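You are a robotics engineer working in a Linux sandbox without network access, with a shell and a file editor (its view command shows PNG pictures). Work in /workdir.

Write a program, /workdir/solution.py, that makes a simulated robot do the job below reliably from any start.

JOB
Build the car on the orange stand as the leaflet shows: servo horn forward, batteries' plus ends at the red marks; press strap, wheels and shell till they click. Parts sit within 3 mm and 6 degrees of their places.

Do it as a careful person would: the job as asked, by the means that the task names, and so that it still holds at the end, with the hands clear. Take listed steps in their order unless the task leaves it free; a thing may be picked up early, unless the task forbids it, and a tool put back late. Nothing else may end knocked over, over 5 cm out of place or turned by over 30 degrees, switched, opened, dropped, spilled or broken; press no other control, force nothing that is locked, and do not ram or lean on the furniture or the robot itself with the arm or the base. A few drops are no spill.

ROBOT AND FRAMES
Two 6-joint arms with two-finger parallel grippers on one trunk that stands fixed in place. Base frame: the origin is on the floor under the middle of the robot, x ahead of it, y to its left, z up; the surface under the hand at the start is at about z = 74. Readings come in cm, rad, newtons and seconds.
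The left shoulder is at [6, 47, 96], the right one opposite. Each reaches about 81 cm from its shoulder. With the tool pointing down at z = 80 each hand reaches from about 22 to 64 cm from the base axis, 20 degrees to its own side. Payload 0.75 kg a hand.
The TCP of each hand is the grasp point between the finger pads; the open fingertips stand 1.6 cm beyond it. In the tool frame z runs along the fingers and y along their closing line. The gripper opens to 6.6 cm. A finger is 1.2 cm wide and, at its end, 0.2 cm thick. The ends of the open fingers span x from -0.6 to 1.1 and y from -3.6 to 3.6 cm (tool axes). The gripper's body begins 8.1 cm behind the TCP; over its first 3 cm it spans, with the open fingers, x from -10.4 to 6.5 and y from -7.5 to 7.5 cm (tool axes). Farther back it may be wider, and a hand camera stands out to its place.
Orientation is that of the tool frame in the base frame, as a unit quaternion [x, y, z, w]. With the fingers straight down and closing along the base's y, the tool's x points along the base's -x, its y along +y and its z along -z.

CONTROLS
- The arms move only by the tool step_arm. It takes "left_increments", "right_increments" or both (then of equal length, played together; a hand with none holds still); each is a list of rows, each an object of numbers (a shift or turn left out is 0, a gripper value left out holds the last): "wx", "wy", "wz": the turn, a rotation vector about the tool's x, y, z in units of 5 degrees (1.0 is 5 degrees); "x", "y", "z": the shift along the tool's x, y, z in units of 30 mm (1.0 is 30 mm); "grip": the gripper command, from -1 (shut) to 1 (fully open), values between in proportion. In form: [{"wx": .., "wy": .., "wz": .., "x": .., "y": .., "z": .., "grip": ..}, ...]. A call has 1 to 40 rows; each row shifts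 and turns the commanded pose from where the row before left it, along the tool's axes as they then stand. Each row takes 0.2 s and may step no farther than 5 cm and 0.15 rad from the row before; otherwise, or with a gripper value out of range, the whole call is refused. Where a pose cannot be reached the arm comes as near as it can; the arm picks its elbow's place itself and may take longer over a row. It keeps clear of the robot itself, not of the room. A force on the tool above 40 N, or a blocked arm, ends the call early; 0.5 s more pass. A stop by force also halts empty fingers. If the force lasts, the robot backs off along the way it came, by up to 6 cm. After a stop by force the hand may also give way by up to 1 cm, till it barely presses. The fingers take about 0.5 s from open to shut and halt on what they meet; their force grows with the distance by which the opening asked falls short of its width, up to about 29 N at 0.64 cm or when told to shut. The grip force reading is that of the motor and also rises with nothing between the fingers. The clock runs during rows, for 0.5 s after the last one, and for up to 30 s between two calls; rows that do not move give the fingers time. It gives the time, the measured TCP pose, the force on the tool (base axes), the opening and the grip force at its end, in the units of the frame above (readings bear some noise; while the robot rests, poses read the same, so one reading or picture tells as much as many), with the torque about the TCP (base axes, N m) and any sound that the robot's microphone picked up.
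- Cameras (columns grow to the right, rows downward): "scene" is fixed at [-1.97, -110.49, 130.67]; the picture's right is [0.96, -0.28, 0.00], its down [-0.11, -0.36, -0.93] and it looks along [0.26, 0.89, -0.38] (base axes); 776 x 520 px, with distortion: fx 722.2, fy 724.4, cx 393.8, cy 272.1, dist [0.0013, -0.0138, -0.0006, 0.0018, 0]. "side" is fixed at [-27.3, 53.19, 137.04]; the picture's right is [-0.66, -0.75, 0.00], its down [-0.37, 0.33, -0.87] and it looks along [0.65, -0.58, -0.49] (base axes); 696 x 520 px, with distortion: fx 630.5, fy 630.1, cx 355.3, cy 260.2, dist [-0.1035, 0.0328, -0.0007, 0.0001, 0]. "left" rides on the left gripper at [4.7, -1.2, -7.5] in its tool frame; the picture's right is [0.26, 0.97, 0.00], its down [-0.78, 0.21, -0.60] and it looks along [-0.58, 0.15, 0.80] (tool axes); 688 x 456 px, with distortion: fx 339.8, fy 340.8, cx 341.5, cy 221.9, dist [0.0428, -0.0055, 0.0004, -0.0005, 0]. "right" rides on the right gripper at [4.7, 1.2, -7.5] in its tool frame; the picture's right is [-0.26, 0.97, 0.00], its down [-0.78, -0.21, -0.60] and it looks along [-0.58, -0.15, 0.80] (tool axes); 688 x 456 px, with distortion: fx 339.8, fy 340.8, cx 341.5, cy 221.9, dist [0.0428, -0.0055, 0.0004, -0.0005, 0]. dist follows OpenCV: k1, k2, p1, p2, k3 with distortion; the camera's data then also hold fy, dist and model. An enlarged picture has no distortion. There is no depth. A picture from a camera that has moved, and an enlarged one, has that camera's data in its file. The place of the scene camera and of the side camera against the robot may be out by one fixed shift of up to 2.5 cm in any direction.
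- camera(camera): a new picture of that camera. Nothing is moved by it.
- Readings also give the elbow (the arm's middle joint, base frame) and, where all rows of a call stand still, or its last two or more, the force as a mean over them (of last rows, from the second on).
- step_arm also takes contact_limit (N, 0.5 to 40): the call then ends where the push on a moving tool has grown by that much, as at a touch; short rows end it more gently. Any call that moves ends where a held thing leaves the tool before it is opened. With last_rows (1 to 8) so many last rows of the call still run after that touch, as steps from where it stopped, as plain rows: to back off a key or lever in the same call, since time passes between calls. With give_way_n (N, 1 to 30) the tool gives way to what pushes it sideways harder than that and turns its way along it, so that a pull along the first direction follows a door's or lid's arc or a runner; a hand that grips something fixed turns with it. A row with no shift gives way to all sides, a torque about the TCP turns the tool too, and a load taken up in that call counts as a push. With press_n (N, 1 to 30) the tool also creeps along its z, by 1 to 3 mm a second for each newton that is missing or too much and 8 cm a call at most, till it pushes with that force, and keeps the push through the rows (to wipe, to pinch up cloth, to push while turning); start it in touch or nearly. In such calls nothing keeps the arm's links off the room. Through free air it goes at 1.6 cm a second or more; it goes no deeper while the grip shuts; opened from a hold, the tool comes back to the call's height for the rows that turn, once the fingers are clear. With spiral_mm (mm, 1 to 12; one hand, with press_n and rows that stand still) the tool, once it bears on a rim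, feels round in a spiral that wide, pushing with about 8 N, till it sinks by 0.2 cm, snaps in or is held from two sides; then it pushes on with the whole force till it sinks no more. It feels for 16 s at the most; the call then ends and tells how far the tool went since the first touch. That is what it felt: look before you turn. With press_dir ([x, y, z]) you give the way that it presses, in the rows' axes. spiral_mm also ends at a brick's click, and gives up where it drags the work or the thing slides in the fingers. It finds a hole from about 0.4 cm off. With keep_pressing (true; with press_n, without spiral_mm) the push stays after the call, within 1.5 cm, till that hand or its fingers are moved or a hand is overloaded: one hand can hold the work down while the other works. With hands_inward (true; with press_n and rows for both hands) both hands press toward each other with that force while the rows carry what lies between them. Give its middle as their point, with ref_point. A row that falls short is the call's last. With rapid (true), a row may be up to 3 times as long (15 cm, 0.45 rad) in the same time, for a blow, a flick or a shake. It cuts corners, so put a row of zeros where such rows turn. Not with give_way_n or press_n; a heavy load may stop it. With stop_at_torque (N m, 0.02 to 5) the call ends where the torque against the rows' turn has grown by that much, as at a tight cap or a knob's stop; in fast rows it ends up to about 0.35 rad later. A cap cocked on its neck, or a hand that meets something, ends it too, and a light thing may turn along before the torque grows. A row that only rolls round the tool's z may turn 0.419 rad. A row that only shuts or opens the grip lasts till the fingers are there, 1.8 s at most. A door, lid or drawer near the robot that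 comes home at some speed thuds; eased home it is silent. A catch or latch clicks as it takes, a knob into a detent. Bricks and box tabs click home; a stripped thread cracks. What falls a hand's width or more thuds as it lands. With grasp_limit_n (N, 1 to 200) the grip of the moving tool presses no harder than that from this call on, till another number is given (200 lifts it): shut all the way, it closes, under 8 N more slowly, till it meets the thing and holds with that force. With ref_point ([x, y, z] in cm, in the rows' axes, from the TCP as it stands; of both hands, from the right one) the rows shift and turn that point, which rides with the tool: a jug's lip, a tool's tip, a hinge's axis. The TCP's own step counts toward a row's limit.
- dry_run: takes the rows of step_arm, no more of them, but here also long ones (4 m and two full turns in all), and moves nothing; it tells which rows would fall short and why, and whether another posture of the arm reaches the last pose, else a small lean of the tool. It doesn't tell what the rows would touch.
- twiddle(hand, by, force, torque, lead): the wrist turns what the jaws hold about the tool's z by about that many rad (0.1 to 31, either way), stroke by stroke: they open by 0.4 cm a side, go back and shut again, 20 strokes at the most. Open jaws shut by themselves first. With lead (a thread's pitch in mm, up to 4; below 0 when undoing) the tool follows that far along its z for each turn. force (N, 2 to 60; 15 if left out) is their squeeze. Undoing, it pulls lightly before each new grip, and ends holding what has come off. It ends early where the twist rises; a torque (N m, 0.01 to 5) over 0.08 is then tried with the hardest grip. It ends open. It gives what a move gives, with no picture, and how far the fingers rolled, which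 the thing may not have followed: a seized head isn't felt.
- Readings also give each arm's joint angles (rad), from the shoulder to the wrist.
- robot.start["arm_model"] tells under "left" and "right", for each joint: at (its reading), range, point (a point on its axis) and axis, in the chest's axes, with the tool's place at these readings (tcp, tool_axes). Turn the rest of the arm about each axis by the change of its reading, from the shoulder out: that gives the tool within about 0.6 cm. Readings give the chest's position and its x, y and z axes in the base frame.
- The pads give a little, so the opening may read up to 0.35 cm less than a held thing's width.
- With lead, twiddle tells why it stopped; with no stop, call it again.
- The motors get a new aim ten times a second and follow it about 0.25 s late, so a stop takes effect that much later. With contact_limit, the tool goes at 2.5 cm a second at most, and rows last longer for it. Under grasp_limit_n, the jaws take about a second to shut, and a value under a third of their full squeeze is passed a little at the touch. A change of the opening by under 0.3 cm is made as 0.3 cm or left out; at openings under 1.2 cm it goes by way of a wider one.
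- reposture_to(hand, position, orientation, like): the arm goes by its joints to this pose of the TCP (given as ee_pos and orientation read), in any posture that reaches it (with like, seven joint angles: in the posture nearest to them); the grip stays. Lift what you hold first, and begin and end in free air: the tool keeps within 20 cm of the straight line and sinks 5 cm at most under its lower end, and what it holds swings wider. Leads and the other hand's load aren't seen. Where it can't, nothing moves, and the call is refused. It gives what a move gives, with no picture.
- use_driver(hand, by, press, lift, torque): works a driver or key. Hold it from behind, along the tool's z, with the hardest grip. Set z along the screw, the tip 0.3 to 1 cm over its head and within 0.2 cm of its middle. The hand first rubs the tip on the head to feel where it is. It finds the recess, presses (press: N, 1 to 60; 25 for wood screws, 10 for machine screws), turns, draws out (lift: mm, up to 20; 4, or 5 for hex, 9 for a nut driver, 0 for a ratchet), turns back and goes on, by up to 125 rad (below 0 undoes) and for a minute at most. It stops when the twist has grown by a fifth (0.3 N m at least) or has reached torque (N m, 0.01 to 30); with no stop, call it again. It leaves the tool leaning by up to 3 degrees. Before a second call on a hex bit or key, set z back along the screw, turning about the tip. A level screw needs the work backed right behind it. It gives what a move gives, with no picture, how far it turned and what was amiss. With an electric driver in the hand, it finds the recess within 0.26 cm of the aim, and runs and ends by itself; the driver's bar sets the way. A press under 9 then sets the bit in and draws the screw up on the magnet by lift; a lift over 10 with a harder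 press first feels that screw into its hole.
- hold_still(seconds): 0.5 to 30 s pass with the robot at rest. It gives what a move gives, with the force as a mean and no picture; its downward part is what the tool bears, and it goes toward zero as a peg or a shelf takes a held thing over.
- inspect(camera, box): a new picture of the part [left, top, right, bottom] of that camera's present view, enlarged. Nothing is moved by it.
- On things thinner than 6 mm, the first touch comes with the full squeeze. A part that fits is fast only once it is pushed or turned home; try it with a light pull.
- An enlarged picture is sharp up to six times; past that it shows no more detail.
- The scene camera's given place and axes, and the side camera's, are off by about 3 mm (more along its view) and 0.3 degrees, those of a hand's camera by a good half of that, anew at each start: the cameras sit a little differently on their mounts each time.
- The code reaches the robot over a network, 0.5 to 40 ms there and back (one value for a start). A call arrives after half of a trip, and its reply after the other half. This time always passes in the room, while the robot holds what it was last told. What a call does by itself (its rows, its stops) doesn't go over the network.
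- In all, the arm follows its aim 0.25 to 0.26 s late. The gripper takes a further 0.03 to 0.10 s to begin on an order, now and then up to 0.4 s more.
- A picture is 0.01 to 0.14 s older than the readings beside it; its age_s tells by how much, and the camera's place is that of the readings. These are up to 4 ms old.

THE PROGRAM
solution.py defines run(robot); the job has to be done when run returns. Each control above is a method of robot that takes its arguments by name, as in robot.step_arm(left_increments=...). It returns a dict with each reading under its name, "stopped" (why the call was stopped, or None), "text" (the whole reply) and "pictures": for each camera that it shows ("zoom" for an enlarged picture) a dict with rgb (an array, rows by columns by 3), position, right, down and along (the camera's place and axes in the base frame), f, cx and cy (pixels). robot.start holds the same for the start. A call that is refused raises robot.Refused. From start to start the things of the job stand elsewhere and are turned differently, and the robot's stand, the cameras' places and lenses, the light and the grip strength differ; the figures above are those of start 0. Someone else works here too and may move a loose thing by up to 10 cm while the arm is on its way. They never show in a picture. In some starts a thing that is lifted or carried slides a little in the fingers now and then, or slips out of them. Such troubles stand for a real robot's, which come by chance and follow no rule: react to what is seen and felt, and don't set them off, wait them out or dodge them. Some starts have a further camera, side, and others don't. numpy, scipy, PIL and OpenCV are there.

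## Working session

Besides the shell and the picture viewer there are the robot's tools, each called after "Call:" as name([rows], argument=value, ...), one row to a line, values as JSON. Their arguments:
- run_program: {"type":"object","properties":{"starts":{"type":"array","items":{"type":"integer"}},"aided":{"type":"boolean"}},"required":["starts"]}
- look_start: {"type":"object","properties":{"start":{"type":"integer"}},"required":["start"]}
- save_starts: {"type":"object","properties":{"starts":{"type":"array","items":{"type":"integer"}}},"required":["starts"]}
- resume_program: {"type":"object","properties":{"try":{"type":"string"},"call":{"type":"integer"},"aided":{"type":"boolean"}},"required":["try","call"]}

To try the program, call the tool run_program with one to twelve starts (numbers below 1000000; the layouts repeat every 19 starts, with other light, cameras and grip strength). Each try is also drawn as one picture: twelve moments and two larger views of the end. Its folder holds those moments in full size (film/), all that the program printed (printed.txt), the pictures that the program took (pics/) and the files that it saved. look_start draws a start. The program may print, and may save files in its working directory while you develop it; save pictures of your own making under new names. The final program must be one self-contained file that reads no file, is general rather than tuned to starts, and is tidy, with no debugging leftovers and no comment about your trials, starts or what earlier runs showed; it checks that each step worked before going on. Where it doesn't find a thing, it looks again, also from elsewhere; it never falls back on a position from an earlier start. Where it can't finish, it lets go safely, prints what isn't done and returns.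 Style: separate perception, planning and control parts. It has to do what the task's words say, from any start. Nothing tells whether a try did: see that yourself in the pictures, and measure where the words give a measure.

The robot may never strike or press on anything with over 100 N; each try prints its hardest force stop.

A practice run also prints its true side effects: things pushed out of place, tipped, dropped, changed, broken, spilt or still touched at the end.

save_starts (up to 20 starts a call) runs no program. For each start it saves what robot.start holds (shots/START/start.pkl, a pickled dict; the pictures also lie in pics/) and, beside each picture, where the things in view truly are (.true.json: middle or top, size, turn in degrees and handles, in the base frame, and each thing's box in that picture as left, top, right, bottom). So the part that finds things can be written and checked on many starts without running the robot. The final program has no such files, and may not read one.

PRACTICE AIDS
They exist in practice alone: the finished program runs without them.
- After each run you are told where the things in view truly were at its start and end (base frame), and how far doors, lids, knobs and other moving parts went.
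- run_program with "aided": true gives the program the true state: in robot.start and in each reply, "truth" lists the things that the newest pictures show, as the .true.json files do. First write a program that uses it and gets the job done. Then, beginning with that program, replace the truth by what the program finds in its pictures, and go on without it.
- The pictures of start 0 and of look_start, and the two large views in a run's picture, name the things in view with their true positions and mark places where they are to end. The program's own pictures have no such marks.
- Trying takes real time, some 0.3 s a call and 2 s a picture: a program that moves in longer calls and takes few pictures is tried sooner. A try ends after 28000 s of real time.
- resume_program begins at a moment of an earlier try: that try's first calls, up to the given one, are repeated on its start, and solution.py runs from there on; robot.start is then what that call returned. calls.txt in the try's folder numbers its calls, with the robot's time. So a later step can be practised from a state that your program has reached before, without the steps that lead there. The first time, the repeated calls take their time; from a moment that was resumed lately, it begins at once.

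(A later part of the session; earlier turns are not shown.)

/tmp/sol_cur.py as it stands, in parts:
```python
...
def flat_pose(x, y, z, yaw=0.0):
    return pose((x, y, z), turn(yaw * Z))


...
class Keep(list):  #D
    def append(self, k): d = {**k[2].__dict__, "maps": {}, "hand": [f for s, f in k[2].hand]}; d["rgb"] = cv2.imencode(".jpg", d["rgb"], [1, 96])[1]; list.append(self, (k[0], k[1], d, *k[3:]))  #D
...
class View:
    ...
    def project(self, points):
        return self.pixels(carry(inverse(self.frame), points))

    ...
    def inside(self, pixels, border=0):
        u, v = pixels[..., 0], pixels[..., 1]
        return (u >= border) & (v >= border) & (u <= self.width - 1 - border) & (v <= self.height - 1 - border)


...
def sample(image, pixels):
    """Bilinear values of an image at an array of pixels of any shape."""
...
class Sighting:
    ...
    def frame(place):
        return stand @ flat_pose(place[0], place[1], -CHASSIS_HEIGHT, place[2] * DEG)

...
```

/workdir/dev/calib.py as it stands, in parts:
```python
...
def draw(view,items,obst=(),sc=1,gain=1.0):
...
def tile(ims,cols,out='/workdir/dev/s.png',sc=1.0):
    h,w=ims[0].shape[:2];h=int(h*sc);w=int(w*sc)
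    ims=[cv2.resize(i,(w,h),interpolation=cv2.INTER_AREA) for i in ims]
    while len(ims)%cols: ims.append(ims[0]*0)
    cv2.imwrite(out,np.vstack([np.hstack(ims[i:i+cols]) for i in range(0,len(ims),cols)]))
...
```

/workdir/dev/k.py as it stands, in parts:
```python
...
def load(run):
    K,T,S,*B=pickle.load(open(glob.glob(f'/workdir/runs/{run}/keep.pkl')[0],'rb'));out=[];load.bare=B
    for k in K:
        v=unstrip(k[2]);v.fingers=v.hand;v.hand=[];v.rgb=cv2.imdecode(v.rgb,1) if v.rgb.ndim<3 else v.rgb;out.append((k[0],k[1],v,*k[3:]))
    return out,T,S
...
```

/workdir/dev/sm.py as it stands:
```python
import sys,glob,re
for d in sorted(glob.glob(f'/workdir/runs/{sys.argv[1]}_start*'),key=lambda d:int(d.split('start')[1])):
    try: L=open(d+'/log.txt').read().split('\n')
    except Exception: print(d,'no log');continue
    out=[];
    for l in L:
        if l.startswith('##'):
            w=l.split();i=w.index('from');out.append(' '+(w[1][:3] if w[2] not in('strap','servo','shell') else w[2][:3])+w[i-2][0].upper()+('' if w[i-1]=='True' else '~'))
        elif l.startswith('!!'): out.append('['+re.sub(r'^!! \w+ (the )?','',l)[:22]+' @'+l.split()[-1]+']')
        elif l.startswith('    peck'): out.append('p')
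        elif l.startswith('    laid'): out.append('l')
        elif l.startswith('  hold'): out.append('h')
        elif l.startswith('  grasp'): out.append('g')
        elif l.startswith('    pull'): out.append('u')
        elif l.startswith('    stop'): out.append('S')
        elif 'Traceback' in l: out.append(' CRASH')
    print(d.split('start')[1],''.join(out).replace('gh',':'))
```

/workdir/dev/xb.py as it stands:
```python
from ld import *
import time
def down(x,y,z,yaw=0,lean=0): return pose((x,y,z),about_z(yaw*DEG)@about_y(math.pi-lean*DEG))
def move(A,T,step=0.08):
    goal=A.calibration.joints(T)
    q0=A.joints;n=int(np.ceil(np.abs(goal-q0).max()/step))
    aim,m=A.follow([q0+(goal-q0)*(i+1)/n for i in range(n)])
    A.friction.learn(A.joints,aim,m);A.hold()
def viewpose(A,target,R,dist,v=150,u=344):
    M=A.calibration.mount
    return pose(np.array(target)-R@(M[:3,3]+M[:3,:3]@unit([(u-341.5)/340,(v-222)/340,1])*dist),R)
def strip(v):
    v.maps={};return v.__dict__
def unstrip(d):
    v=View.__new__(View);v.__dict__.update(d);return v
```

```bash
cd /workdir; head -70 runs/039_start102/log.txt | cut -c1-200; for s in 129 135 144; do echo == $s; python dev/sm.py 039 $s 2>/dev/null | head -5; grep -n "!!\|stop" runs/039_start$s/log.txt | cut -c1-200; done
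```

```text
fingers right [-0.13  0.02  0.04] 0.95
fingers left [ 0.02 -0.05  0.09] 0.98
stand right [37.2   1.   79.24] yaw 0 up 1.00  0.90 0.68 0.62
stand left [39.2   1.05 79.24] yaw 0 up 1.00  0.92 0.68 0.97
leaflet [10.17  0.5 ] -0.16
   rack (12, 60) [27.98 17.96 74.  ] yaw 179 up 1.00  0.99 0.83 1.00
   rack (40, 130) [ 41.98 -20.    74.  ] yaw -179 up 1.00  1.00 0.41 0.84
 search ['shell', 'strap', 'servo', 'motor', 'battery', 'wheel'] [34.5 15. ] left True
   see shell [50.78 34.   74.  ] yaw -102 up 1.00  0.93 0.63 0.42
   see strap [34.99 11.85 74.63] yaw 142 up 1.00  0.93 0.79 1.00
   see servo [27.84  6.36 74.85] yaw -127 up 1.00  0.49 0.39 0.08
   see motor [35.1   1.25 75.53] yaw 166 up 0.71  0.80 -0.11 0.03
   see motor [36.8   1.55 75.53] yaw -178 up 0.71  1.00 0.49 0.03
   see motor [28.69  1.55 74.77] yaw 166 up 1.00  0.54 -0.02 0.03
 search ['shell', 'servo', 'motor', 'battery', 'wheel'] [25.   3.5] left True
   see servo [27.93  6.47 74.85] yaw -129 up 1.00  0.92 0.75 1.00
   see motor [ 22.04 -10.97  74.77] yaw 34 up 1.00  0.72 0.65 0.87
 search ['shell', 'battery', 'wheel'] [30.5 -5.5] left True
   see battery [ 42.06 -21.96  74.92] yaw 0 up 1.00  0.88 0.67 1.00
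   see battery [ 42.05 -17.75  74.92] yaw 0 up 1.00  0.88 0.68 1.00
   see battery [ 42.04 -13.53  74.92] yaw 0 up 1.00  0.91 0.67 1.00
 search ['shell', 'battery', 'wheel'] [40.5 33. ] left True
   see shell [50.73 33.96 74.  ] yaw -102 up 1.00  0.92 0.65 1.00
 search ['battery', 'wheel'] [21. 22.] left True
   rack (12, 60) [64.06 26.19 74.  ] yaw 2 up 1.00  0.43 0.47 0.80
 search ['battery', 'wheel'] [67.5  9. ] left False
 search ['battery', 'wheel'] [ 31.5 -23. ] right True
   rack (12, 60) [ 27.97 -16.06  74.  ] yaw 0 up 1.00  1.00 0.79 1.00
   see battery [ 42.05 -26.2   74.92] yaw 0 up 1.00  0.82 0.77 1.00
!! Setback no motor can be reached call 15
 search ['motor'] [ 22.31 -10.79] right True
   askew motor [35.92 -1.08 79.76] yaw -9 up 0.00  0.29 0.67 1.00 [([23.9, -11.8, 74.8], 0, -146.0)]
 search ['motor'] [ 19.5 -12. ] right True
   see motor [46.26  0.12 75.3 ] yaw 161 up 1.00  0.25 0.30 0.35
   see motor [40.4   0.08 75.53] yaw 94 up 0.71  0.13 0.25 0.16
   askew motor [36.45 -0.96 79.25] yaw -16 up 0.28  0.20 0.65 0.71 [([23.9, -11.8, 74.8], 0, -146.0)]
   askew motor [44.92 -0.4  76.75] yaw -52 up 0.79  0.31 0.67 0.46 [([23.9, -11.8, 74.8], 0, -146.0)]
   askew flat [47.56 -1.11 75.  ] yaw 106 up 0.00  0.29 0.51 0.49 False
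   askew motor None [([23.9, -11.8, 74.8], 0, -146.0)]
 search ['motor'] [19.5 -7. ] right True
   see motor [35.19  2.91 75.53] yaw 24 up 0.71  0.00 0.00 0.00
   askew motor [35.03  1.41 80.12] yaw -11 up 0.47  0.18 0.66 1.00 [([23.9, -11.8, 74.8], 0, -146.0)]
   askew motor [36.72  1.54 79.38] yaw -105 up 0.89  0.24 0.63 0.74 [([23.9, -11.8, 74.8], 0, -146.0)]
   askew motor [28.41  0.08 81.23] yaw -25 up 0.30  0.28 0.12 1.00 [([23.9, -11.8, 74.8], 0, -146.0)]
 search ['motor'] [ 19.5 -22.5] right True
 search ['motor'] [19.5  1. ] right True
   see motor [34.65  1.79 75.53] yaw -129 up 0.71  0.00 0.33 0.01
   see motor [34.27 11.84 75.  ] yaw 89 up 0.71  0.35 0.56 0.28
   askew motor [34.73 -0.07 80.56] yaw 84 up 0.53  0.19 0.59 1.00 [([23.9, -11.8, 74.8], 0, -146.0)]
   askew motor [35.62  1.72 80.23] yaw 2 up 0.36  0.20 0.68 1.00 [([23.9, -11.8, 74.8], 0, -146.0)]
   askew motor None [([23.9, -11.8, 74.8], 0, -146.0)]
   askew motor [34.4  12.12 76.73] yaw 0 up 0.11  0.15 -0.90 0.89 [([23.9, -11.8, 74.8], 0, -146.0)]
   askew flat [35.05 11.81 75.  ] yaw 42 up 0.00  0.28 -0.16 0.60 True
 search ['motor'] [ 18. -11.] right True
   askew motor [35.92 -0.65 79.7 ] yaw 18 up 0.77  0.18 0.70 1.00 [([23.9, -11.8, 74.8], 0, -146.0)]
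 search ['motor'] [18.5  4. ] right True
   see motor [34.11  1.29 75.53] yaw -150 up 0.71  0.00 0.38 0.01
   askew motor [35.03  1.93 80.4 ] yaw 6 up 0.90  0.31 0.65 1.00 [([23.9, -11.8, 74.8], 0, -146.0)]
   askew motor [35.56  1.89 80.16] yaw 10 up 0.81  0.23 0.65 1.00 [([23.9, -11.8, 74.8], 0, -146.0)]
   askew motor None [([23.9, -11.8, 74.8], 0, -146.0)]
 search ['motor'] [ 18.  -23.5] right True
 search ['motor'] [19.  -9.5] right True
   askew motor [34.78  0.51 80.41] yaw -81 up 0.55  0.18 0.69 1.00 [([23.9, -11.8, 74.8], 0, -146.0)]
 search ['motor'] [ 18.  -25.5] right True
 search ['motor'] [18.5  5. ] right True
   see motor [35.04  1.21 75.53] yaw -126 up 0.00  0.00 0.26 0.00
   see motor [39.78  2.51 75.53] yaw -178 up 0.00  0.70 0.38 0.04
   askew motor [34.94  1.88 80.66] yaw 10 up 0.75  0.27 0.60 1.00 [([23.9, -11.8, 74.8], 0, -146.0)]
   askew motor [35.11  2.   80.51] yaw 11 up 0.70  0.25 0.64 1.00 [([23.9, -11.8, 74.8], 0, -146.0)]
   askew motor None [([23.9, -11.8, 74.8], 0, -146.0)]
== 129
102 [no motor can be reache @15][no motor can be reache @47][no motor can be reache @85][no motor can be reache @122][no motor can be reache @158][no motor can be reache @197][no motor can be reache @207][no motor can be reache @243][no motor can be reache @279][no motor can be reache @288][no motor can be reache @299][no motor can be reache @311][no motor can be reache @321][no motor can be reache @328]
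129  motL~: motR:l strR:p serR:p batR:l batR:l batR:l batR:l froR:p reaR:p froR:p reaR:p sheL~[shell has moved call 3 @352] sheL~: sheR:p
135  motL~: motR:lhl strL~: strR:p serL~: serR:pppp batR:l batR:l batRg[stopped in row 14 (rig @281] batR:l batR:lhllhlhl[battery does not go in @412]h batR:l froR:p reaR:pS froL:p reaL:p sheL~: sheR:p
144  motR~: motR:l strR:p serR:p batR[battery has moved call @112] batR:l batR:l batR:l batR:llhl froR:p reaR:p froR:p reaR:p sheL~: sheR:p
246:!! Setback the shell has moved call 352
== 135
102 [no motor can be reache @15][no motor can be reache @47][no motor can be reache @85][no motor can be reache @122][no motor can be reache @158][no motor can be reache @197][no motor can be reache @207][no motor can be reache @243][no motor can be reache @279][no motor can be reache @288][no motor can be reache @299][no motor can be reache @311][no motor can be reache @321][no motor can be reache @328]
129  motL~: motR:l strR:p serR:p batR:l batR:l batR:l batR:l froR:p reaR:p froR:p reaR:p sheL~[shell has moved call 3 @352] sheL~: sheR:p
135  motL~: motR:lhl strL~: strR:p serL~: serR:pppp batR:l batR:l batRg[stopped in row 14 (rig @281] batR:l batR:lhllhlhl[battery does not go in @412]h batR:l froR:p reaR:pS froL:p reaL:p sheL~: sheR:p
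144  motR~: motR:l strR:p serR:p batR[battery has moved call @112] batR:l batR:l batR:l batR:llhl froR:p reaR:p froR:p reaR:p sheL~: sheR:p
180:!! Interrupted stopped in row 14 (right hand): the held thing left the tool; the commanded pose is now the measured one call 281
268:!! Setback the battery does not go in call 412
330:    stop stopped in row 4 (right hand): the force on the tool passed its limit at 40 N (the readings are from after the stop); the commanded pose is now the measured one
== 144
102 [no motor can be reache @15][no motor can be reache @47][no motor can be reache @85][no motor can be reache @122][no motor can be reache @158][no motor can be reache @197][no motor can be reache @207][no motor can be reache @243][no motor can be reache @279][no motor can be reache @288][no motor can be reache @299][no motor can be reache @311][no motor can be reache @321][no motor can be reache @328]
129  motL~: motR:l strR:p serR:p batR:l batR:l batR:l batR:l froR:p reaR:p froR:p reaR:p sheL~[shell has moved call 3 @352] sheL~: sheR:p
135  motL~: motR:lhl strL~: strR:p serL~: serR:pppp batR:l batR:l batRg[stopped in row 14 (rig @281] batR:l batR:lhllhlhl[battery does not go in @412]h batR:l froR:p reaR:pS froL:p reaL:p sheL~: sheR:p
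144  motR~: motR:l strR:p serR:p batR[battery has moved call @112] batR:l batR:l batR:l batR:llhl froR:p reaR:p froR:p reaR:p sheL~: sheR:p
85:!! Setback the battery has moved call 112
```

View /workdir/runs/039_start102/film.png

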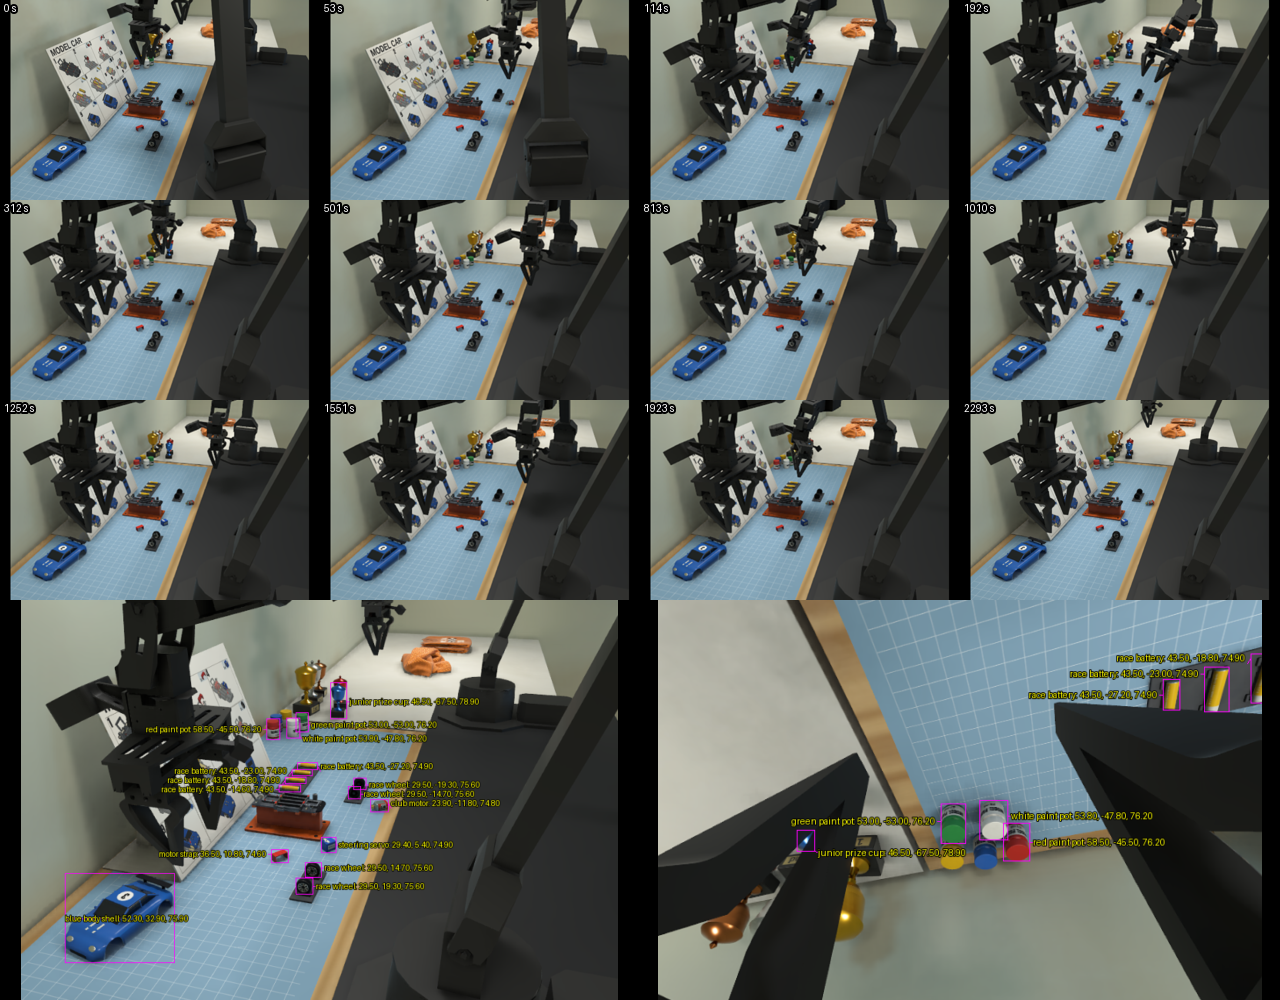

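```bash
cd /workdir; grep -n "PLINTH" src/*.py; grep -n "motor" runs/028_start102/log.txt | head; cat dev/k.py; cat dev/pl.py; grep -n "see motor" runs/039_start102/log.txt | awk '$6<25' | head -20
```

```text
src/16_models.py:88:PLINTH = Shape([box((-30, 18.5), (-80, 80), (60, 84.5))])
src/28_scene.py:96:        self.fixtures = [(PLINTH, np.eye(4))]
9: search ['shell', 'strap', 'servo', 'motor', 'battery', 'wheel'] [36.5 15. ] left True
13:   see motor [37.47  1.52 75.53] yaw -175 up 0.71  0.58 -0.04 0.07
14: search ['shell', 'servo', 'motor', 'battery', 'wheel'] [27.5  4. ] left True
16:   see motor [ 24.05 -10.98  74.77] yaw 34 up 1.00  0.75 0.57 0.64
28:## motor right False from [ 24.05 -10.98  74.77] to [28.   -7.   74.77] cost 6.91 call 15
29:   see motor [ 24.1  -11.07  74.77] yaw 34 up 1.00  0.55 0.32 1.00
36:## motor right True from [28.04 -7.05 74.84] to [42.41  0.99 80.21] cost 0.85 call 34
37:   see motor [28.01 -6.98 74.77] yaw -89 up 1.00  0.74 0.78 1.00
53:  seated motor [-0.01  0.01  0.02] 0.09 0.80 0.74 1.00 [(0.0, 80.0, 0)]
54:## motor strap left True from [36.97 11.86 74.63] to [42.28  1.01 80.39] cost 1.45 call 61
from calib import *
from xb import unstrip
SH=dict(motor=MOTOR,strap=STRAP,servo=SERVO,battery=BATTERY,wheel=WHEEL,shell=SHELL)
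def load(run):
    K,T,S,*B=pickle.load(open(glob.glob(f'/workdir/runs/{run}/keep.pkl')[0],'rb'));out=[];load.bare=B
    for k in K:
        v=unstrip(k[2]);v.fingers=v.hand;v.hand=[];v.rgb=cv2.imdecode(v.rgb,1) if v.rgb.ndim<3 else v.rgb;out.append((k[0],k[1],v,*k[3:]))
    return out,T,S
if __name__=='__main__':
    K,T,S=load(sys.argv[1]);sel=eval('K['+sys.argv[2]+']') if ':' in sys.argv[2] else [k for k in K if k[0] in sys.argv[2] and (len(sys.argv)<4 or k[1] in sys.argv[3])]
    ims=[]
    for k in sel:
        im=draw(k[2],[(SH[k[1]],k[3])],gain=1.3);cv2.putText(im,f'{[id(x) for x in K].index(id(k))} {k[0]} {k[1]}',(5,25),0,0.9,(0,255,255),2);ims.append(im)
    c=2 if len(ims)<=4 else 3 if len(ims)<=9 else 4
    tile(ims,c,sc={2:.9,3:.7,4:.55}[c])
from xb import *
import json,glob
class R: pass
def make(n):
    r=R();r.start=pickle.load(open(f'/workdir/shots/{n}/start.pkl','rb'))
    things={}
    for f in glob.glob(f'/workdir/shots/{n}/pics/*.true.json'):
        for t in json.load(open(f))['things']: things[(t['name'],*t['centre'])]=t
    things=list(things.values())
    sc=Scene();arms=(Arm(r,'right'),Arm(r,'left'))
    bat=[t for t in things if 'battery' in t['name']];wh=[t for t in things if 'wheel' in t['name']]
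    x=bat[0]['centre'][0]-4.8;y=max(t['centre'][1] for t in bat)+14.6
    sc.stand=pose((x,y,79.25))
    sc.racks=[(BATTERY_RACK,pose((x+4.8,y-20.9,74)))]+[(WHEEL_RACK,flat_pose(x-9.2,y+s*17,74,0 if s>0 else math.pi)) for s in (-1,1)]
    for sh,f in sc.racks[1:]: sc.parts+=[Part(WHEELS,f@pose((0,yy,1.63)),True) for yy in(-2.3,2.3)]
    for t in things:
        c,yaw,nm=t['centre'],t['yaw']*DEG,t['name']
        if 'battery' in nm: sc.parts.append(Part(BATTERIES,flat_pose(c[0],c[1],74.92,0)))
        if nm=='club motor': sc.parts.append(Part(MOTORS,flat_pose(c[0],c[1],74.77,yaw+math.pi)@pose((-.33,0,0))))
        if 'strap' in nm: sc.parts.append(Part(STRAPS,flat_pose(c[0],c[1],74.635,yaw+math.pi/2)))
        if 'servo' in nm: sc.parts.append(Part(SERVOS,flat_pose(c[0],c[1],74.85,yaw-math.pi/2)))
        if 'shell' in nm: sc.parts.append(Part(SHELLS,flat_pose(c[0],c[1],74,yaw-math.pi/2)))
        if 'leaflet' in nm: sc.fixtures.append((LEAFLET,flat_pose(c[0],c[1],74,yaw+math.pi/2)@pose((-7.25,0,0))))
    sc.bare=(sc.cells[...,0]>x-17.7+1.4)&(sc.cells[...,0]<x+9)&(sc.cells[...,1]<y+45)&(sc.cells[...,1]>y-30)
    return sc,arms
if __name__=='__main__':
  for n in map(int,sys.argv[1:]):
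    sc,arms=make(n);out=[];t0=time.time();active=arms[0]
    for step in STEPS:
        for k in range(4):
            m=plan_move(sc,step,arms,active)
            if m is None: out.append(step.title+' NONE');break
            active=m.arm
            out.append('%s%s%s%.1f'%(step.kind.name[:3],m.arm.side[0].upper(),'' if m.step else '~',m.cost))
            if m.step: m.part.step,m.part.frame=step,sc.stand@step.seat;break
            m.part.frame=m.target;m.part.propped=False
            if step.kind is SHELLS: out.append(str(m.target[:2,3]))
    print(n,' '.join(out),'t%.0f'%(time.time()-t0),flush=True)
17:   see motor [ 22.04 -10.97  74.77] yaw 34 up 1.00  0.72 0.65 0.87
301:   see motor [ 22.03 -10.98  74.77] yaw 34 up 1.00  0.78 0.64 0.94
404:   see motor [ 62.15 -49.15  75.  ] yaw -64 up 0.71  0.18 0.85 0.61
420:   see motor [ 22.03 -10.98  74.77] yaw 34 up 1.00  0.81 0.66 0.94
437:   see motor [ 22.03 -11.02  74.77] yaw 34 up 1.00  0.77 0.63 0.95
438:   see motor [ 22.02 -11.02  74.77] yaw 34 up 1.00  0.79 0.63 0.95
455:   see motor [ 22.02 -11.05  74.77] yaw 34 up 1.00  0.78 0.63 0.96
456:   see motor [ 22.01 -11.06  74.77] yaw 34 up 1.00  0.81 0.64 0.95
472:   see motor [ 22.02 -11.02  74.77] yaw 34 up 1.00  0.81 0.63 0.99
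482:   see motor [ 22.03 -11.    74.77] yaw 34 up 1.00  0.78 0.63 0.96
```

```bash
cd /workdir; cat src/15_shapes.py src/16_models.py src/30_kinematics.py
```

```text
# ======================================================================================
# Shapes: every thing is a set of painted convex solids
# ======================================================================================

class Solid:
    """Its edges are matched to pictures if it is `outlined`; those of a `rough` one only from the side or from below."""

    def __init__(self, corners, paint="grey", outlined=True, rough=False):
        corners = np.asarray(corners, float)
        hull = ConvexHull(corners)
        self.paint, self.outlined, self.rough = paint, outlined, rough
        self.corners = corners[hull.vertices]
        self.planes = np.unique(np.round(hull.equations, 6) + 0.0, axis=0)
        self.edges = []
        for face, neighbours in enumerate(hull.neighbors):
            for skipped, other in enumerate(neighbours):
                first, second = hull.equations[face, :3], hull.equations[other, :3]
                if face < other and first @ second < 0.99999:
                    self.edges.append([*corners[np.delete(hull.simplices[face], skipped)], first, second])

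    def depth(self, points):
        """Negative inside, and outside no more than the distance to the solid."""
        return (points @ self.planes[:, :3].T + self.planes[:, 3]).max(-1)


def box(xs, ys, zs, paint="grey", outlined=True):
    return Solid(list(itertools.product(xs, ys, zs)), paint, outlined)


def rod(axis, centre, radii, stations, paint="grey", flats=np.inf, sides=32):
    """A body of revolution along axis 0, 1 or 2, optionally flattened above and below."""
    angles = (np.arange(sides) + 0.5) * 2 * np.pi / sides
    rings = []
    for radius, station in zip(np.broadcast_to(radii, len(stations)), stations):
        ring = radius * np.c_[np.cos(angles), np.sin(angles)]
        ring[:, 1] = np.clip(ring[:, 1], -flats, flats)
        rings.append(np.insert(ring + centre, axis, station, axis=1))
    return Solid(np.vstack(rings), paint)


class Shape:
    """`slack` is how deep a ray may graze it; with a `span` over 1 it also masks what shows against it."""

    def __init__(self, solids, slack=0.004, span=1):
        self.solids, self.slack, self.span = solids, slack, span
        self.corners = np.vstack([s.corners for s in solids])
        self.low, self.high = self.corners.min(0), self.corners.max(0)
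        self.first_corner = np.cumsum([0] + [len(s.corners) for s in solids])
        self.middle, self.middles = (self.low + self.high) / 2, np.array([s.corners.mean(0) for s in solids])
        self.radius = np.linalg.norm(self.corners - self.middle, axis=1).max()
        self.paints = sorted({s.paint for s in solids})
        self.bounds = self if len(solids) == 1 else Shape([box(*zip(self.low, self.high))])
        self.edges = np.array([edge for s in solids if s.outlined for edge in s.edges]).reshape(-1, 4, 3)
        self.edge_paints = np.array([s.paint for s in solids if s.outlined for _ in s.edges])
        self.rough_edges = np.array([s.rough for s in solids if s.outlined for _ in s.edges])
        self.planes = np.vstack([s.planes for s in solids]).astype(np.float32)
        self.first_plane = np.cumsum([0] + [len(s.planes) for s in solids[:-1]])

    def narrowed(self, share):
        return Shape([Solid(s.corners * (1, share, 1), s.paint, s.outlined, s.rough) for s in self.solids])

    def painted(self, paint):
        return Shape([s for s in self.solids if s.paint == paint])

    def depth(self, points):
        heights = np.asarray(points, np.float32) @ self.planes[:, :3].T + self.planes[:, 3]
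        return np.maximum.reduceat(heights, self.first_plane, axis=-1).min(-1)

    def entries(self, eye, targets, shrink=0.0):
        """For each ray from the eye and each solid, where it enters (1 is at the target; inf for a miss)."""
        rates = (targets - eye).astype(np.float32) @ self.planes[:, :3].T
        heights = (self.planes[:, :3] @ eye + self.planes[:, 3] + shrink).astype(np.float32)
        rates[np.abs(rates) < 1e-9] = 1e-9
        crossings = -heights / rates
        enter = np.maximum.reduceat(np.where(rates < 0, crossings, 0), self.first_plane, axis=1)
        leave = np.minimum.reduceat(np.where(rates > 0, crossings, np.inf), self.first_plane, axis=1)
        return np.where(enter < leave, enter, np.inf)

    def hides(self, eye, targets, shrink=0.004):
        return (self.entries(eye, targets, shrink) < 1).any(1)


def room(points, margins, obstacles):
    """By how much the points keep their margins from the table and the obstacles, which are shapes with their poses."""
    margins = np.broadcast_to(margins, points.shape[:-1]).ravel()
    points = points.reshape(-1, 3)
    least = (points[:, 2] - TABLE_Z - margins).min()
    gaps = cdist(np.reshape([carry(frame, shape.middle) for shape, frame in obstacles], (-1, 3)), points)
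    for (shape, frame), gap, nearest in zip(obstacles, gaps, gaps.min(1)):
        if nearest < shape.radius + 2.5:
            local = (points - frame[:3, 3]) @ frame[:3, :3]
            near = np.nonzero(gap < shape.radius + 2.5)[0]
            near = near[(np.abs(local[near] - shape.middle) < shape.high - shape.middle + 2.5).all(1)]
            if len(near):
                least = min(least, (shape.depth(local[near]) - margins[near]).min())
    return least


def both_sides(make):
    return [solid for side in (-1, 1) for solid in make(side)]


def sided(side, *values):
    return [side * value for value in values]


# The chassis' origin is the middle of its plate's top; the car's front points to -x.
CHASSIS_HEIGHT = 5.25
BAY_PITCH = 1.374
AXLES_X, AXLE_Z = (-4.604, 4.823), 0.789
RED_TABS = [(-1.5, -3.51, -3.245), (0.5, -3.51, -3.245), (-0.5, 1.32, 1.57), (1.5, 1.32, 1.57)]

STAND = Shape([
    box((-7.15, 7.25), (-3.58, 3.58), (-CHASSIS_HEIGHT, -4.72), "orange"),
    box((-6.36, 5.79), (-1.3, 1.3), (-4.72, -0.3), "orange", outlined=False),
    box((-5.96, 5.96), (-2.38, 2.38), (-0.3, 0)),
    box((-3.168, 1.56), (-2.89, 2.89), (-0.3, 0)),
    box((-6.95, -5.96), (-2.1, 2.1), (-0.3, 0.3), "black", outlined=False),
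    box((5.7, 6.65), (-1.6, 0.7), (0, 2.16), outlined=False),
    box((4.6, 5.3), (0.5, 0.8), (0, 1.4), outlined=False),
    box((-3.497, -3.255), (-2.435, 2.435), (0, 0.744)),
    box((1.33, 1.56), (-2.907, 2.907), (0, 0.744)),
    box((-5.939, -5.721), (-1.088, 1.088), (0, 0.487)),
    box((-3.609, -3.497), (-1.088, 1.088), (0, 0.487)),
    box((1.56, 1.775), (-1, 1), (0, 0.297)),
    box((4.312, 4.589), (-1, 1), (0, 0.297)),
    *[box((-3.168, 1.31), k * BAY_PITCH + np.array([-0.13, 0.13]), (0, 0.476)) for k in range(-2, 3)],
    *[box((low, high), k * BAY_PITCH + np.array([-0.39, 0.39]), (0.734, 0.785), "red") for k, low, high in RED_TABS],
    *both_sides(lambda s: [
        box((-5.721, -3.609), sided(s, 0.83, 1.088), (0, 0.487)),
        box((1.775, 4.312), sided(s, 1.0, 1.305), (0, 0.412)),
        *[box((x - 0.088, x + 0.088), sided(s, 1.076, 1.297), (0.412, 0.587), "red") for x in (2.347, 3.865)],
        *[box((x - 0.386, x + 0.386), sided(s, 1.959, 2.473), (0, 1.15)) for x in AXLES_X],
        *[rod(1, (x, AXLE_Z), 0.143, sided(s, 2.473, 3.14), sides=12) for x in AXLES_X],
        box((-0.49, 0.69), sided(s, 2.89, 3.53), (-0.3, 0.225)),
        box((-0.39, 0.59), sided(s, 3.07, 3.23), (0.225, 0.55))])])

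MOTOR = Shape([
    rod(0, (0, 0), (1, 1, 0.85), (-0.73, 1.07, 1.22), "grey", flats=0.77),
    rod(0, (0, 0), 1, (-1.22, -0.73), "red", flats=0.77),
    rod(0, (0, 0), 0.465, (-1.38, -1.22), "red", sides=16),
    rod(0, (0, 0), 0.28, (1.22, 1.33), sides=12),
    rod(0, (0, 0), 0.41, (1.54, 2.03), "brass", sides=16)])

SERVO = Shape([
    box((-0.99, 0.99), (-0.79, 0.79), (-0.85, 0.85), "blue"),
    rod(2, (-0.435, 0), 0.3, (0.85, 0.93), "white", sides=16),
    box((-0.635, -0.235), (-0.75, 0.75), (0.93, 1.01), "white"),
    rod(2, (-0.435, 0), 0.11, (1.01, 1.07), "black", sides=12)])

STRAP = Shape([
    box((-0.595, 0.595), (-1.215, 1.215), (0.505, 0.635), "red"),
    *both_sides(lambda s: [box((-0.595, 0.595), sided(s, 1.06, 1.215), (-0.635, 0.505), "red")])])

BATTERY = Shape([
    rod(0, (0, 0), 0.535, (-2.2, -2.185)),
    rod(0, (0, 0), 0.522, (-2.185, 1.32), "yellow"),
    rod(0, (0, 0), 0.522, (1.32, 2.04), "white"),
    rod(0, (0, 0), 0.19, (2.04, 2.2), sides=12)])

# A wheel's spokes face its +y.
WHEEL = Shape([
    rod(1, (0, 0), (0.86, 1.17, 1.225, 1.245, 1.225, 1.17, 0.86), (-0.49, -0.425, -0.36, 0, 0.36, 0.425, 0.49), "tyre"),
    rod(1, (0, 0), 0.83, (-0.495, 0.495), "tyre")])

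CABIN = [(-2.347, 2.535), (0.1, 3.75), (3.15, 3.75), (5.2, 2.535)]
BODY = [(-7.4, 2.4, 1.3), (-6.6, 3.4, 1.9), (-4.5, 3.7, 2.4), (5.0, 3.7, 2.45), (7.0, 3.5, 2.4), (7.4, 2.9, 2.2)]
SHELL = Shape([
    Solid([(x, s * y, z) for s in (-1, 1) for x, half, top in BODY for y, z in ((half, 0), (half, top - 0.5), (half - 0.8, top))],
          "blue", rough=True),
    *[box((x - 1.6, x + 1.6), (-3.72, 3.72), (-0.03, 1.0), "blue", outlined=False) for x in AXLES_X],
    Solid([(x, s * 2.33, z) for s in (-1, 1) for x, z in CABIN], "black"),
    box((-0.205, 3.354), (-2.215, 2.215), (3.75, 3.844), "blue"),
    rod(2, (1.527, 0), 1.127, (3.844, 3.854), "white"),
    box((6.515, 7.485), (-3.175, 3.175), (3.095, 3.2), "black"),
    *both_sides(lambda s: [box((-4.45, -3.15), sided(s, 0.48, 0.82), (2.5, 2.51), "white"),
                           box((-1.7, -1.1), sided(s, 2.3, 3.1), (2.5, 2.9), "blue", outlined=False)])])

WHEEL_RACK = Shape([box((-1.77, 1.77), (-4.13, 4.13), (0, 0.41), "rack"),
                    *both_sides(lambda s: [box((-1.25, 1.25), sided(s, 1.45, 3.15), (0.41, 0.7), "rack", outlined=False)])])
BATTERY_RACK = Shape([box((-3, 3), (-8, 8), (0, 0.4), "rack")])

# The leaflet's origin is the middle of its foot.
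LEAFLET = Shape([Solid([(x, y, z) for y in (-21, 21) for x, z in ((0, 0), (11.6, 28.7), (14.5, 0))], "paper")])
LEAFLET_ZONE = Shape([Solid([(x, y, z) for y in (-32, 32) for x, z in ((7, 0), (18.6, 28.7), (25, 0))])])
PLINTH = Shape([box((-30, 18.5), (-80, 80), (60, 84.5))])


def finger_solids(opening):
    """The tool's frame lies midway between the fingertips, with z pointing out of the hand."""
    half = opening / 2 - 0.01
    return both_sides(lambda s: [
        Solid([(x, s * (half + y), 0) for x in (-0.495, 0.495) for y in (0, 0.15)]
              + [(x, s * (half + y), -4) for x in (-1.93, 1.27) for y in (0.39, 1.95)], "black"),
        box((-2.9, 2.7), sided(s, half + 0.39, half + 2.5), (-9.7, -4), outlined=False)])


def finger_mask(width):
    """What the fingers hide from their camera while they hold a thing of this width."""
    return Shape(finger_solids(width + 0.1)[::2] + finger_solids(width + 0.7)[1::2], -0.02)


FINGERTIPS = pose((0.38, 0, 1.5))


# ======================================================================================
# Planning: the arm's geometry, and where it truly is for given readings
# ======================================================================================

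def about_y(angle):
    c, s = math.cos(angle), math.sin(angle)
    return np.array([[c, 0, s], [0, 1, 0], [-s, 0, c]])


def about_z(angle):
    c, s = math.cos(angle), math.sin(angle)
    return np.array([[c, -s, 0], [s, c, 0], [0, 0, 1]])


class Linkage:
    """Waist, shoulder, elbow and a roll-pitch-roll wrist."""
    JOINTS = [0, 1, 3, 4, 5, 6]

    def __init__(self, model, chest):
        points, axes = np.array(model["point"]), np.array(model["axis"])
        upper, fore, hand = points[3] - points[1], points[5] - points[3], model["tcp"] - points[5]
        self.root = chest @ pose(points[1])
        self.lengths = np.linalg.norm([upper, fore, hand], axis=1)
        self.crook = math.atan2(upper @ unit(fore * (1, 1, 0)), upper[2]) - model["at"][1]
        self.signs = np.sign([axes[0] @ Z, 1, 1, axes[4] @ fore, 1, axes[6] @ hand])
        self.limits = np.array(model["range"])[self.JOINTS]

    def tool(self, joints):
        upper, fore, hand = self.lengths
        waist = about_z(joints[0])
        forearm = waist @ about_y(joints[1] + joints[2])
        rotation = forearm @ about_z(joints[3]) @ about_y(joints[4]) @ about_z(joints[5])
        elbow = upper * waist @ about_y(joints[1] + self.crook)[:, 2]
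        return self.root @ pose(elbow + fore * forearm[:, 2] + hand * rotation[:, 2], rotation)

    def joints(self, frame):
        """The joint angles for a tool pose, with the elbow up and the wrist unflipped; None beyond reach."""
        upper, fore, hand = self.lengths
        local = inverse(self.root) @ frame
        wrist = local[:3, 3] - hand * local[:3, 2]
        cosine = (wrist @ wrist - upper ** 2 - fore ** 2) / (2 * upper * fore)
        if abs(cosine) >= 1:
            return None
        bend, waist = math.acos(cosine), math.atan2(wrist[1], wrist[0])
        slope = (math.atan2(math.hypot(wrist[0], wrist[1]), wrist[2])
                 - math.atan2(fore * math.sin(bend), upper + fore * cosine))
        rest = about_y(-slope - bend) @ about_z(-waist) @ local[:3, :3]
        return np.array([waist, slope - self.crook, bend + self.crook, math.atan2(rest[1, 2], rest[0, 2]),
                         math.acos(np.clip(rest[2, 2], -1, 1)), math.atan2(rest[2, 1], -rest[2, 0])])

    def loads(self, joints):
        """How heavily the arm's weight bears on each joint, as a share of the most that it can."""
        upper, fore = math.sin(joints[1] + self.crook), math.sin(joints[1] + joints[2])
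        forearm = about_y(joints[1] + joints[2])
        wrist = forearm @ about_z(joints[3])
        hand = wrist @ about_y(joints[4])[:, 2]
        lever = np.array([-hand[1], hand[0], 0])
        return np.array([0, 0.55 * upper + 0.37 * fore + 0.08 * lever[1], 0.82 * fore + 0.18 * lever[1],
                         lever @ forearm[:, 2], lever @ wrist[:, 1], 0])


class Calibration:
    """Joint zeros, sag, the stand's place and the camera's seat, fitted to what the grid shows."""
    SPREADS = np.r_[[2.5 * DEG] * 6, [0.4 * DEG] * 6, 1.5, 1.5, 0.3, [0.5 * DEG] * 3, [0.2] * 3, [0.2 * DEG] * 3]
    NOISE = np.r_[[0.04] * 3, [0.1 * DEG] * 3]

    def __init__(self, linkage, seat, mount):
        """`seat` is the camera's pose as stated from the read tool, `mount` its pose from the fingertips."""
        self.linkage, self.seat, self.mount = linkage, seat, mount
        self.values = np.zeros(len(self.SPREADS))
        self.covariance = np.diag(self.SPREADS ** 2)
        self.sightings = []
        self.origin = np.zeros(3)

    def ends(self, values):
        root = self.linkage.root
        stand = shifted(root @ nudged(np.eye(4), values[12:18]) @ inverse(root), self.origin)
        return stand, nudged(self.seat, values[18:24])

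    def camera(self, joints, values=None):
        values = self.values if values is None else values
        stand, seat = self.ends(values)
        return stand @ self.linkage.tool(joints + values[:6] + values[6:12] * self.linkage.loads(joints)) @ seat

    def tool(self, joints):
        return self.camera(joints) @ inverse(self.mount)

    def joints(self, frame):
        """The joint readings at which the tool truly has this pose; None beyond reach."""
        stand, seat = self.ends(self.values)
        true = self.linkage.joints(inverse(stand) @ frame @ self.mount @ inverse(seat))
        if true is None:
            return None
        joints = true - self.values[:6]
        return joints - self.values[6:12] * self.linkage.loads(joints)

    def motion(self, joints):
        """How the tool moves with each joint."""
        here = self.tool(joints)
        return np.array([difference(self.tool(joints + step), here) for step in 1e-5 * np.eye(6)]).T / 1e-5

    def jacobian(self, joints):
        here = self.camera(joints)
        return np.array([difference(self.camera(joints, self.values + step), here)
                         for step in 1e-4 * np.eye(len(self.values))]).T / 1e-4

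    def expected(self, joints, seen):
        """Where the camera should be, given how it is seen to be turned and how high it is."""
        here, jacobian = self.camera(joints), self.jacobian(joints)
        spread = jacobian @ self.covariance @ jacobian.T + np.diag(self.NOISE ** 2)
        gain = np.linalg.solve(spread[2:, 2:], spread[2:, :2]).T
        return here[:2, 3] + gain @ difference(seen, here)[2:]

    def learn(self, joints, seen):
        """Takes in a camera pose. The newest one counts most, so the model is truest where the arm is."""
        for _ in range(1 if len(self.sightings) > 3 else 3):
            jacobian = self.jacobian(joints)
            newest = jacobian / self.NOISE[:, None], (difference(seen, self.camera(joints)) + jacobian @ self.values) / self.NOISE
            rows = np.vstack([np.diag(1 / self.SPREADS), 4 * newest[0]] + [s[0] for s in self.sightings])
            sides = np.concatenate([0 * self.SPREADS, 4 * newest[1]] + [s[1] for s in self.sightings])
            self.covariance = np.linalg.inv(rows.T @ rows)
            self.values = self.covariance @ rows.T @ sides
        self.sightings.append(newest)
```

```bash
cd /workdir; cat > dev/o10.py <<'EOF'
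from k import *
K,T,S=load('039_start102')
idx=[i for i,k in enumerate(K) if k[0]=='search']
print(idx[:20])
ims=[]
for i in [idx[1]]+idx[7:10]:
    k=K[i];im=draw(k[2],[(PLINTH,np.eye(4)),(MOTOR,flat_pose(22.04,-10.97,74.77,34*DEG))],gain=1.3);ims.append(im);print(k[2].frame[:3,3],k[2].stated[:3,3])
tile(ims,2,sc=.9)
EOF
dev/r o10.py; cat src/20_camera.py | sed -n 1,75p
```

```text
[0, 7, 10, 14, 16, 17, 19, 22, 31, 39, 40, 51, 54, 62, 63, 66, 67, 78, 79, 82]
[ 15.89   1.12 100.49] [ 18.06   0.56 101.37]
[ 10.34  -9.61 100.3 ] [ 11.83 -10.4  100.37]
[ 10.27  -4.59 100.39] [ 11.76  -5.37 100.43]
[ 10.41 -20.02 100.32] [ 11.9  -20.86 100.55]
# ======================================================================================
# Perception: pictures and the mat's grid
# ======================================================================================

class View:
    """A picture with its lens; `frame` is the camera's pose (x right, y down, z ahead)."""

    def __init__(self, picture, frame=None):
        self.rgb = picture["rgb"]
        self.height, self.width = self.rgb.shape[:2]
        self.f = picture["f"]
        self.lens = np.array([[self.f, 0, picture["cx"]],
                              [0, picture.get("fy", self.f), picture["cy"]], [0, 0, 1]])
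        self.distortion = np.array(picture.get("dist", np.zeros(5)), float)
        axes = np.array([picture["right"], picture["down"], picture["along"]]).T
        self.stated = pose(picture["position"], Rotation.from_matrix(axes).as_matrix())
        self.frame = self.stated if frame is None else frame
        self.mat, self.hand = MAT_COLOUR, []
        self.maps = {}

    def reframe(self, change):
        self.frame, self.hand = change @ self.frame, [(shape, change @ frame) for shape, frame in self.hand]

    def rays(self, pixels):
        """Directions in the camera's frame, with z = 1."""
        pixels = np.asarray(pixels, float).reshape(-1, 1, 2)
        flat = cv2.undistortPoints(pixels, self.lens, self.distortion).reshape(-1, 2) if len(pixels) else pixels[:, 0]
        return np.c_[flat, np.ones(len(flat))]

    def pixels(self, local):
        """Where points of the camera's frame show in the picture."""
        depth = np.maximum(local[..., 2], 0.05)
        x, y = np.clip(local[..., 0] / depth, -4, 4), np.clip(local[..., 1] / depth, -4, 4)
        k1, k2, p1, p2, _ = self.distortion
        r2 = np.minimum(x * x + y * y, 2.0)
        radial = 1 + k1 * r2 + k2 * r2 * r2
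        u = x * radial + 2 * p1 * x * y + p2 * (r2 + 2 * x * x)
        v = y * radial + p1 * (r2 + 2 * y * y) + 2 * p2 * x * y
        return np.stack([u * self.lens[0, 0] + self.lens[0, 2], v * self.lens[1, 1] + self.lens[1, 2]], -1)

    def project(self, points):
        return self.pixels(carry(inverse(self.frame), points))

    def on_plane(self, pixels, height):
        """World points at the given height that show at these pixels."""
        directions = self.rays(pixels) @ self.frame[:3, :3].T
        origin = self.frame[:3, 3]
        return origin + directions * ((height - origin[2]) / np.minimum(directions[:, 2:], -1e-3))

    def box_round(self, points):
        """A box of the picture's shape round these points, a sixth of the picture or more."""
        pixels, size = self.project(points), np.array([self.width, self.height])
        low, high = np.clip(pixels.min(0), 0, size), np.clip(pixels.max(0), 0, size)
        half = size * np.clip(((high - low + 12) / size).max(), 1 / 6, 0.9) / 2
        middle = np.clip((low + high) / 2, half, size - half)
        return [int(v) for v in np.r_[middle - half, middle + half]]

    def inside(self, pixels, border=0):
        u, v = pixels[..., 0], pixels[..., 1]
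        return (u >= border) & (v >= border) & (u <= self.width - 1 - border) & (v <= self.height - 1 - border)


def line_points(view):
    """Sub-pixel points on the mat's pale lines, and the lines' directions there."""
    image = view.rgb.astype(np.float32)
    red, green, blue = cv2.split(cv2.GaussianBlur(image, (0, 0), 2.0))
    on_mat = (blue > 1.04 * red) & (green > 1.03 * red) & (blue < 2.2 * red) & (green > 45)
    on_mat = cv2.erode(on_mat.astype(np.uint8), np.ones((3, 3), np.uint8)) > 0
    grey = cv2.GaussianBlur(0.6 * image[..., 0] + 0.4 * image[..., 1], (0, 0), 1.3)
    gy, gx = np.gradient(grey)
    gxy, gxx = np.gradient(gx)
    gyy = np.gradient(gy, axis=0)
    mean, spread = (gxx + gyy) / 2, np.hypot((gxx - gyy) / 2, gxy)
    across, along = mean - spread, mean + spread
    ridge = on_mat & (-across > 0.004 * grey) & (np.abs(along) < -0.4 * across)
```

View /workdir/dev/s.png

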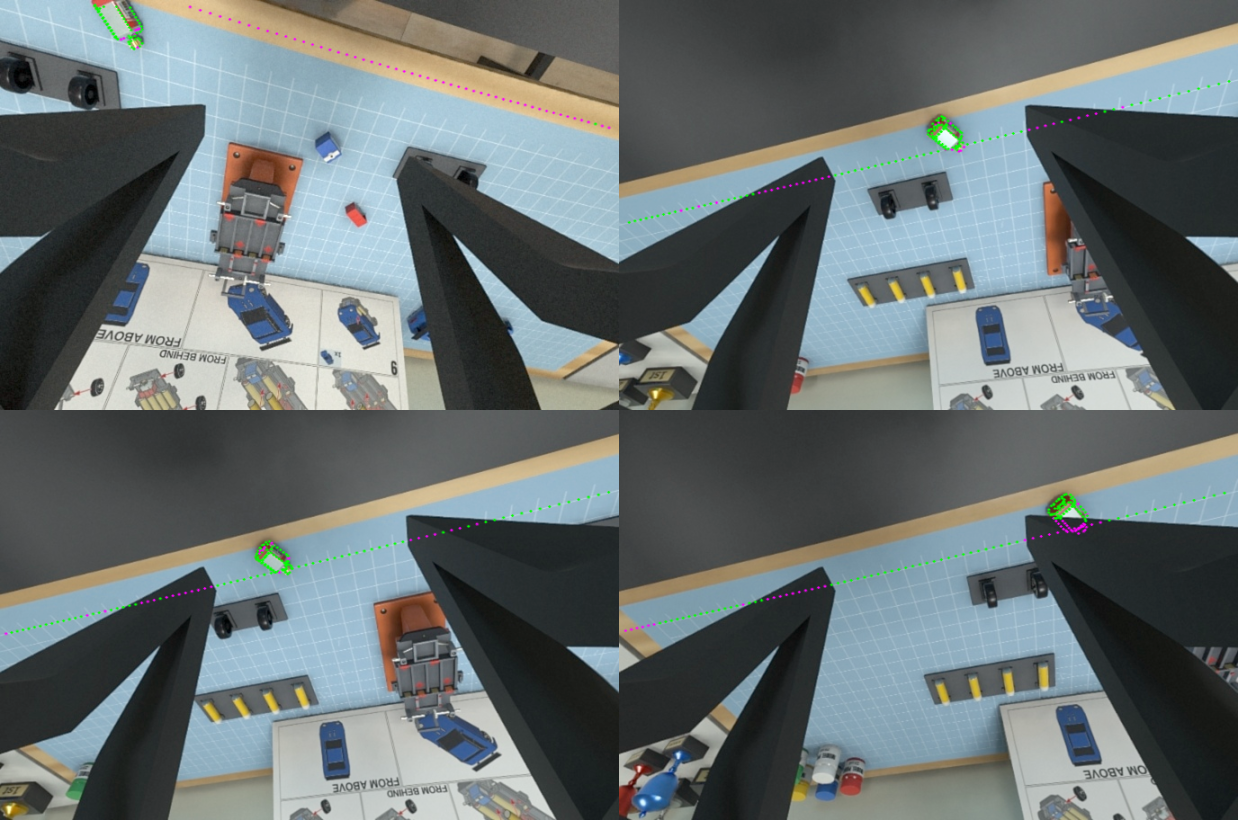

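```bash
cd /workdir; cat > dev/o10.py <<'EOF'
from k import *
from scipy.optimize import least_squares
for run,true in (('039_start102',(38.7,0)),('039_start129',(38.7,-10)),('039_start144',(38.7,-15)),('038_start7',(38.7,0)),('038_start4',(38.7,-5)),('039_start135',(48.7,-5))):
    K,T,S=load(run);off=np.r_[S[:2,3]-true,0];res=[]
    for k in [k for k in K if k[0]=='search'][:60]:
        v=k[2];eye=v.frame[:3,3]-off
        if eye[0]>17: continue
        g=cv2.GaussianBlur(v.rgb,(0,0),1.0).astype(float)
        # along lines of constant y on the plane z=84: first strong step from dark grey to brighter
        for y in eye[1]+np.array([-6,0,6]):
            xs=np.arange(8,19,0.05);P=np.c_[xs,0*xs+y,0*xs+84]+off;px=v.project(P);ok=v.inside(px,3)
            if ok.sum()<40: continue
            c=sample(g.astype(np.float32),px[ok]);d=np.abs(c[4:]-c[:-4]).sum(1);i=np.nonzero(d>45)[0]
            if len(i) and c[0].max()<120: j=i[0]+d[i[0]:i[0]+8].argmax();res.append((eye[0],eye[2],xs[ok][j+2],y))
    res=np.array(res);print(run,off,len(res));print(res[::max(1,len(res)//14)].T.round(1))
EOF
dev/r o10.py
```

```text
039_start102 [-1.5  1.   0. ] 160
[[ 13.3  11.9  10.7  10.9  11.8  11.9  10.3  11.9  11.8  10.3  11.8  11.8  10.7  14.7  11.8]
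 [100.4 100.3 100.4 100.4 100.3 100.3 100.4 100.4 100.4 100.3 100.2 100.5 100.4 101.2 100.4]
 [ 17.6  17.6  17.5  17.5  17.6  17.6  17.5  17.6  17.5  17.5  17.5  17.5  17.5  17.6  17.5]
 [ 12.4 -27.   11.6   6.5  -9.5  -1.1  11.6  -3.6 -20.1   0.5 -14.1 -17.    4.4 -15.5 -28.1]]
039_start129 [0.48 1.01 0.  ] 1
[[13.4]
 [98.1]
 [17.6]
 [-8.7]]
039_start144 [-1.51  0.04  0.  ] 6
[[ 13.   13.   16.4  10.2  10.2  10.2]
 [ 97.6  97.6 100.4 100.3 100.3 100.3]
 [ 17.6  17.6  17.7  17.5  17.5  17.5]
 [ -7.6  -1.6 -24.1 -14.2  -8.2  -2.2]]
038_start7 [-1.48  0.96  0.  ] 3
[[ 13.2  13.2  13.2]
 [100.4 100.4 100.4]
 [ 17.6  17.6  17.6]
 [ 12.6  18.6  24.6]]
038_start4 [2.52 0.01 0.  ] 3
[[ 16.8  14.7  14.7]
 [100.4 100.3 100.3]
 [ 17.7  17.9  18. ]
 [  1.6 -22.1 -16.1]]
039_start135 [0.49 0.03 0.  ] 0
[]
```

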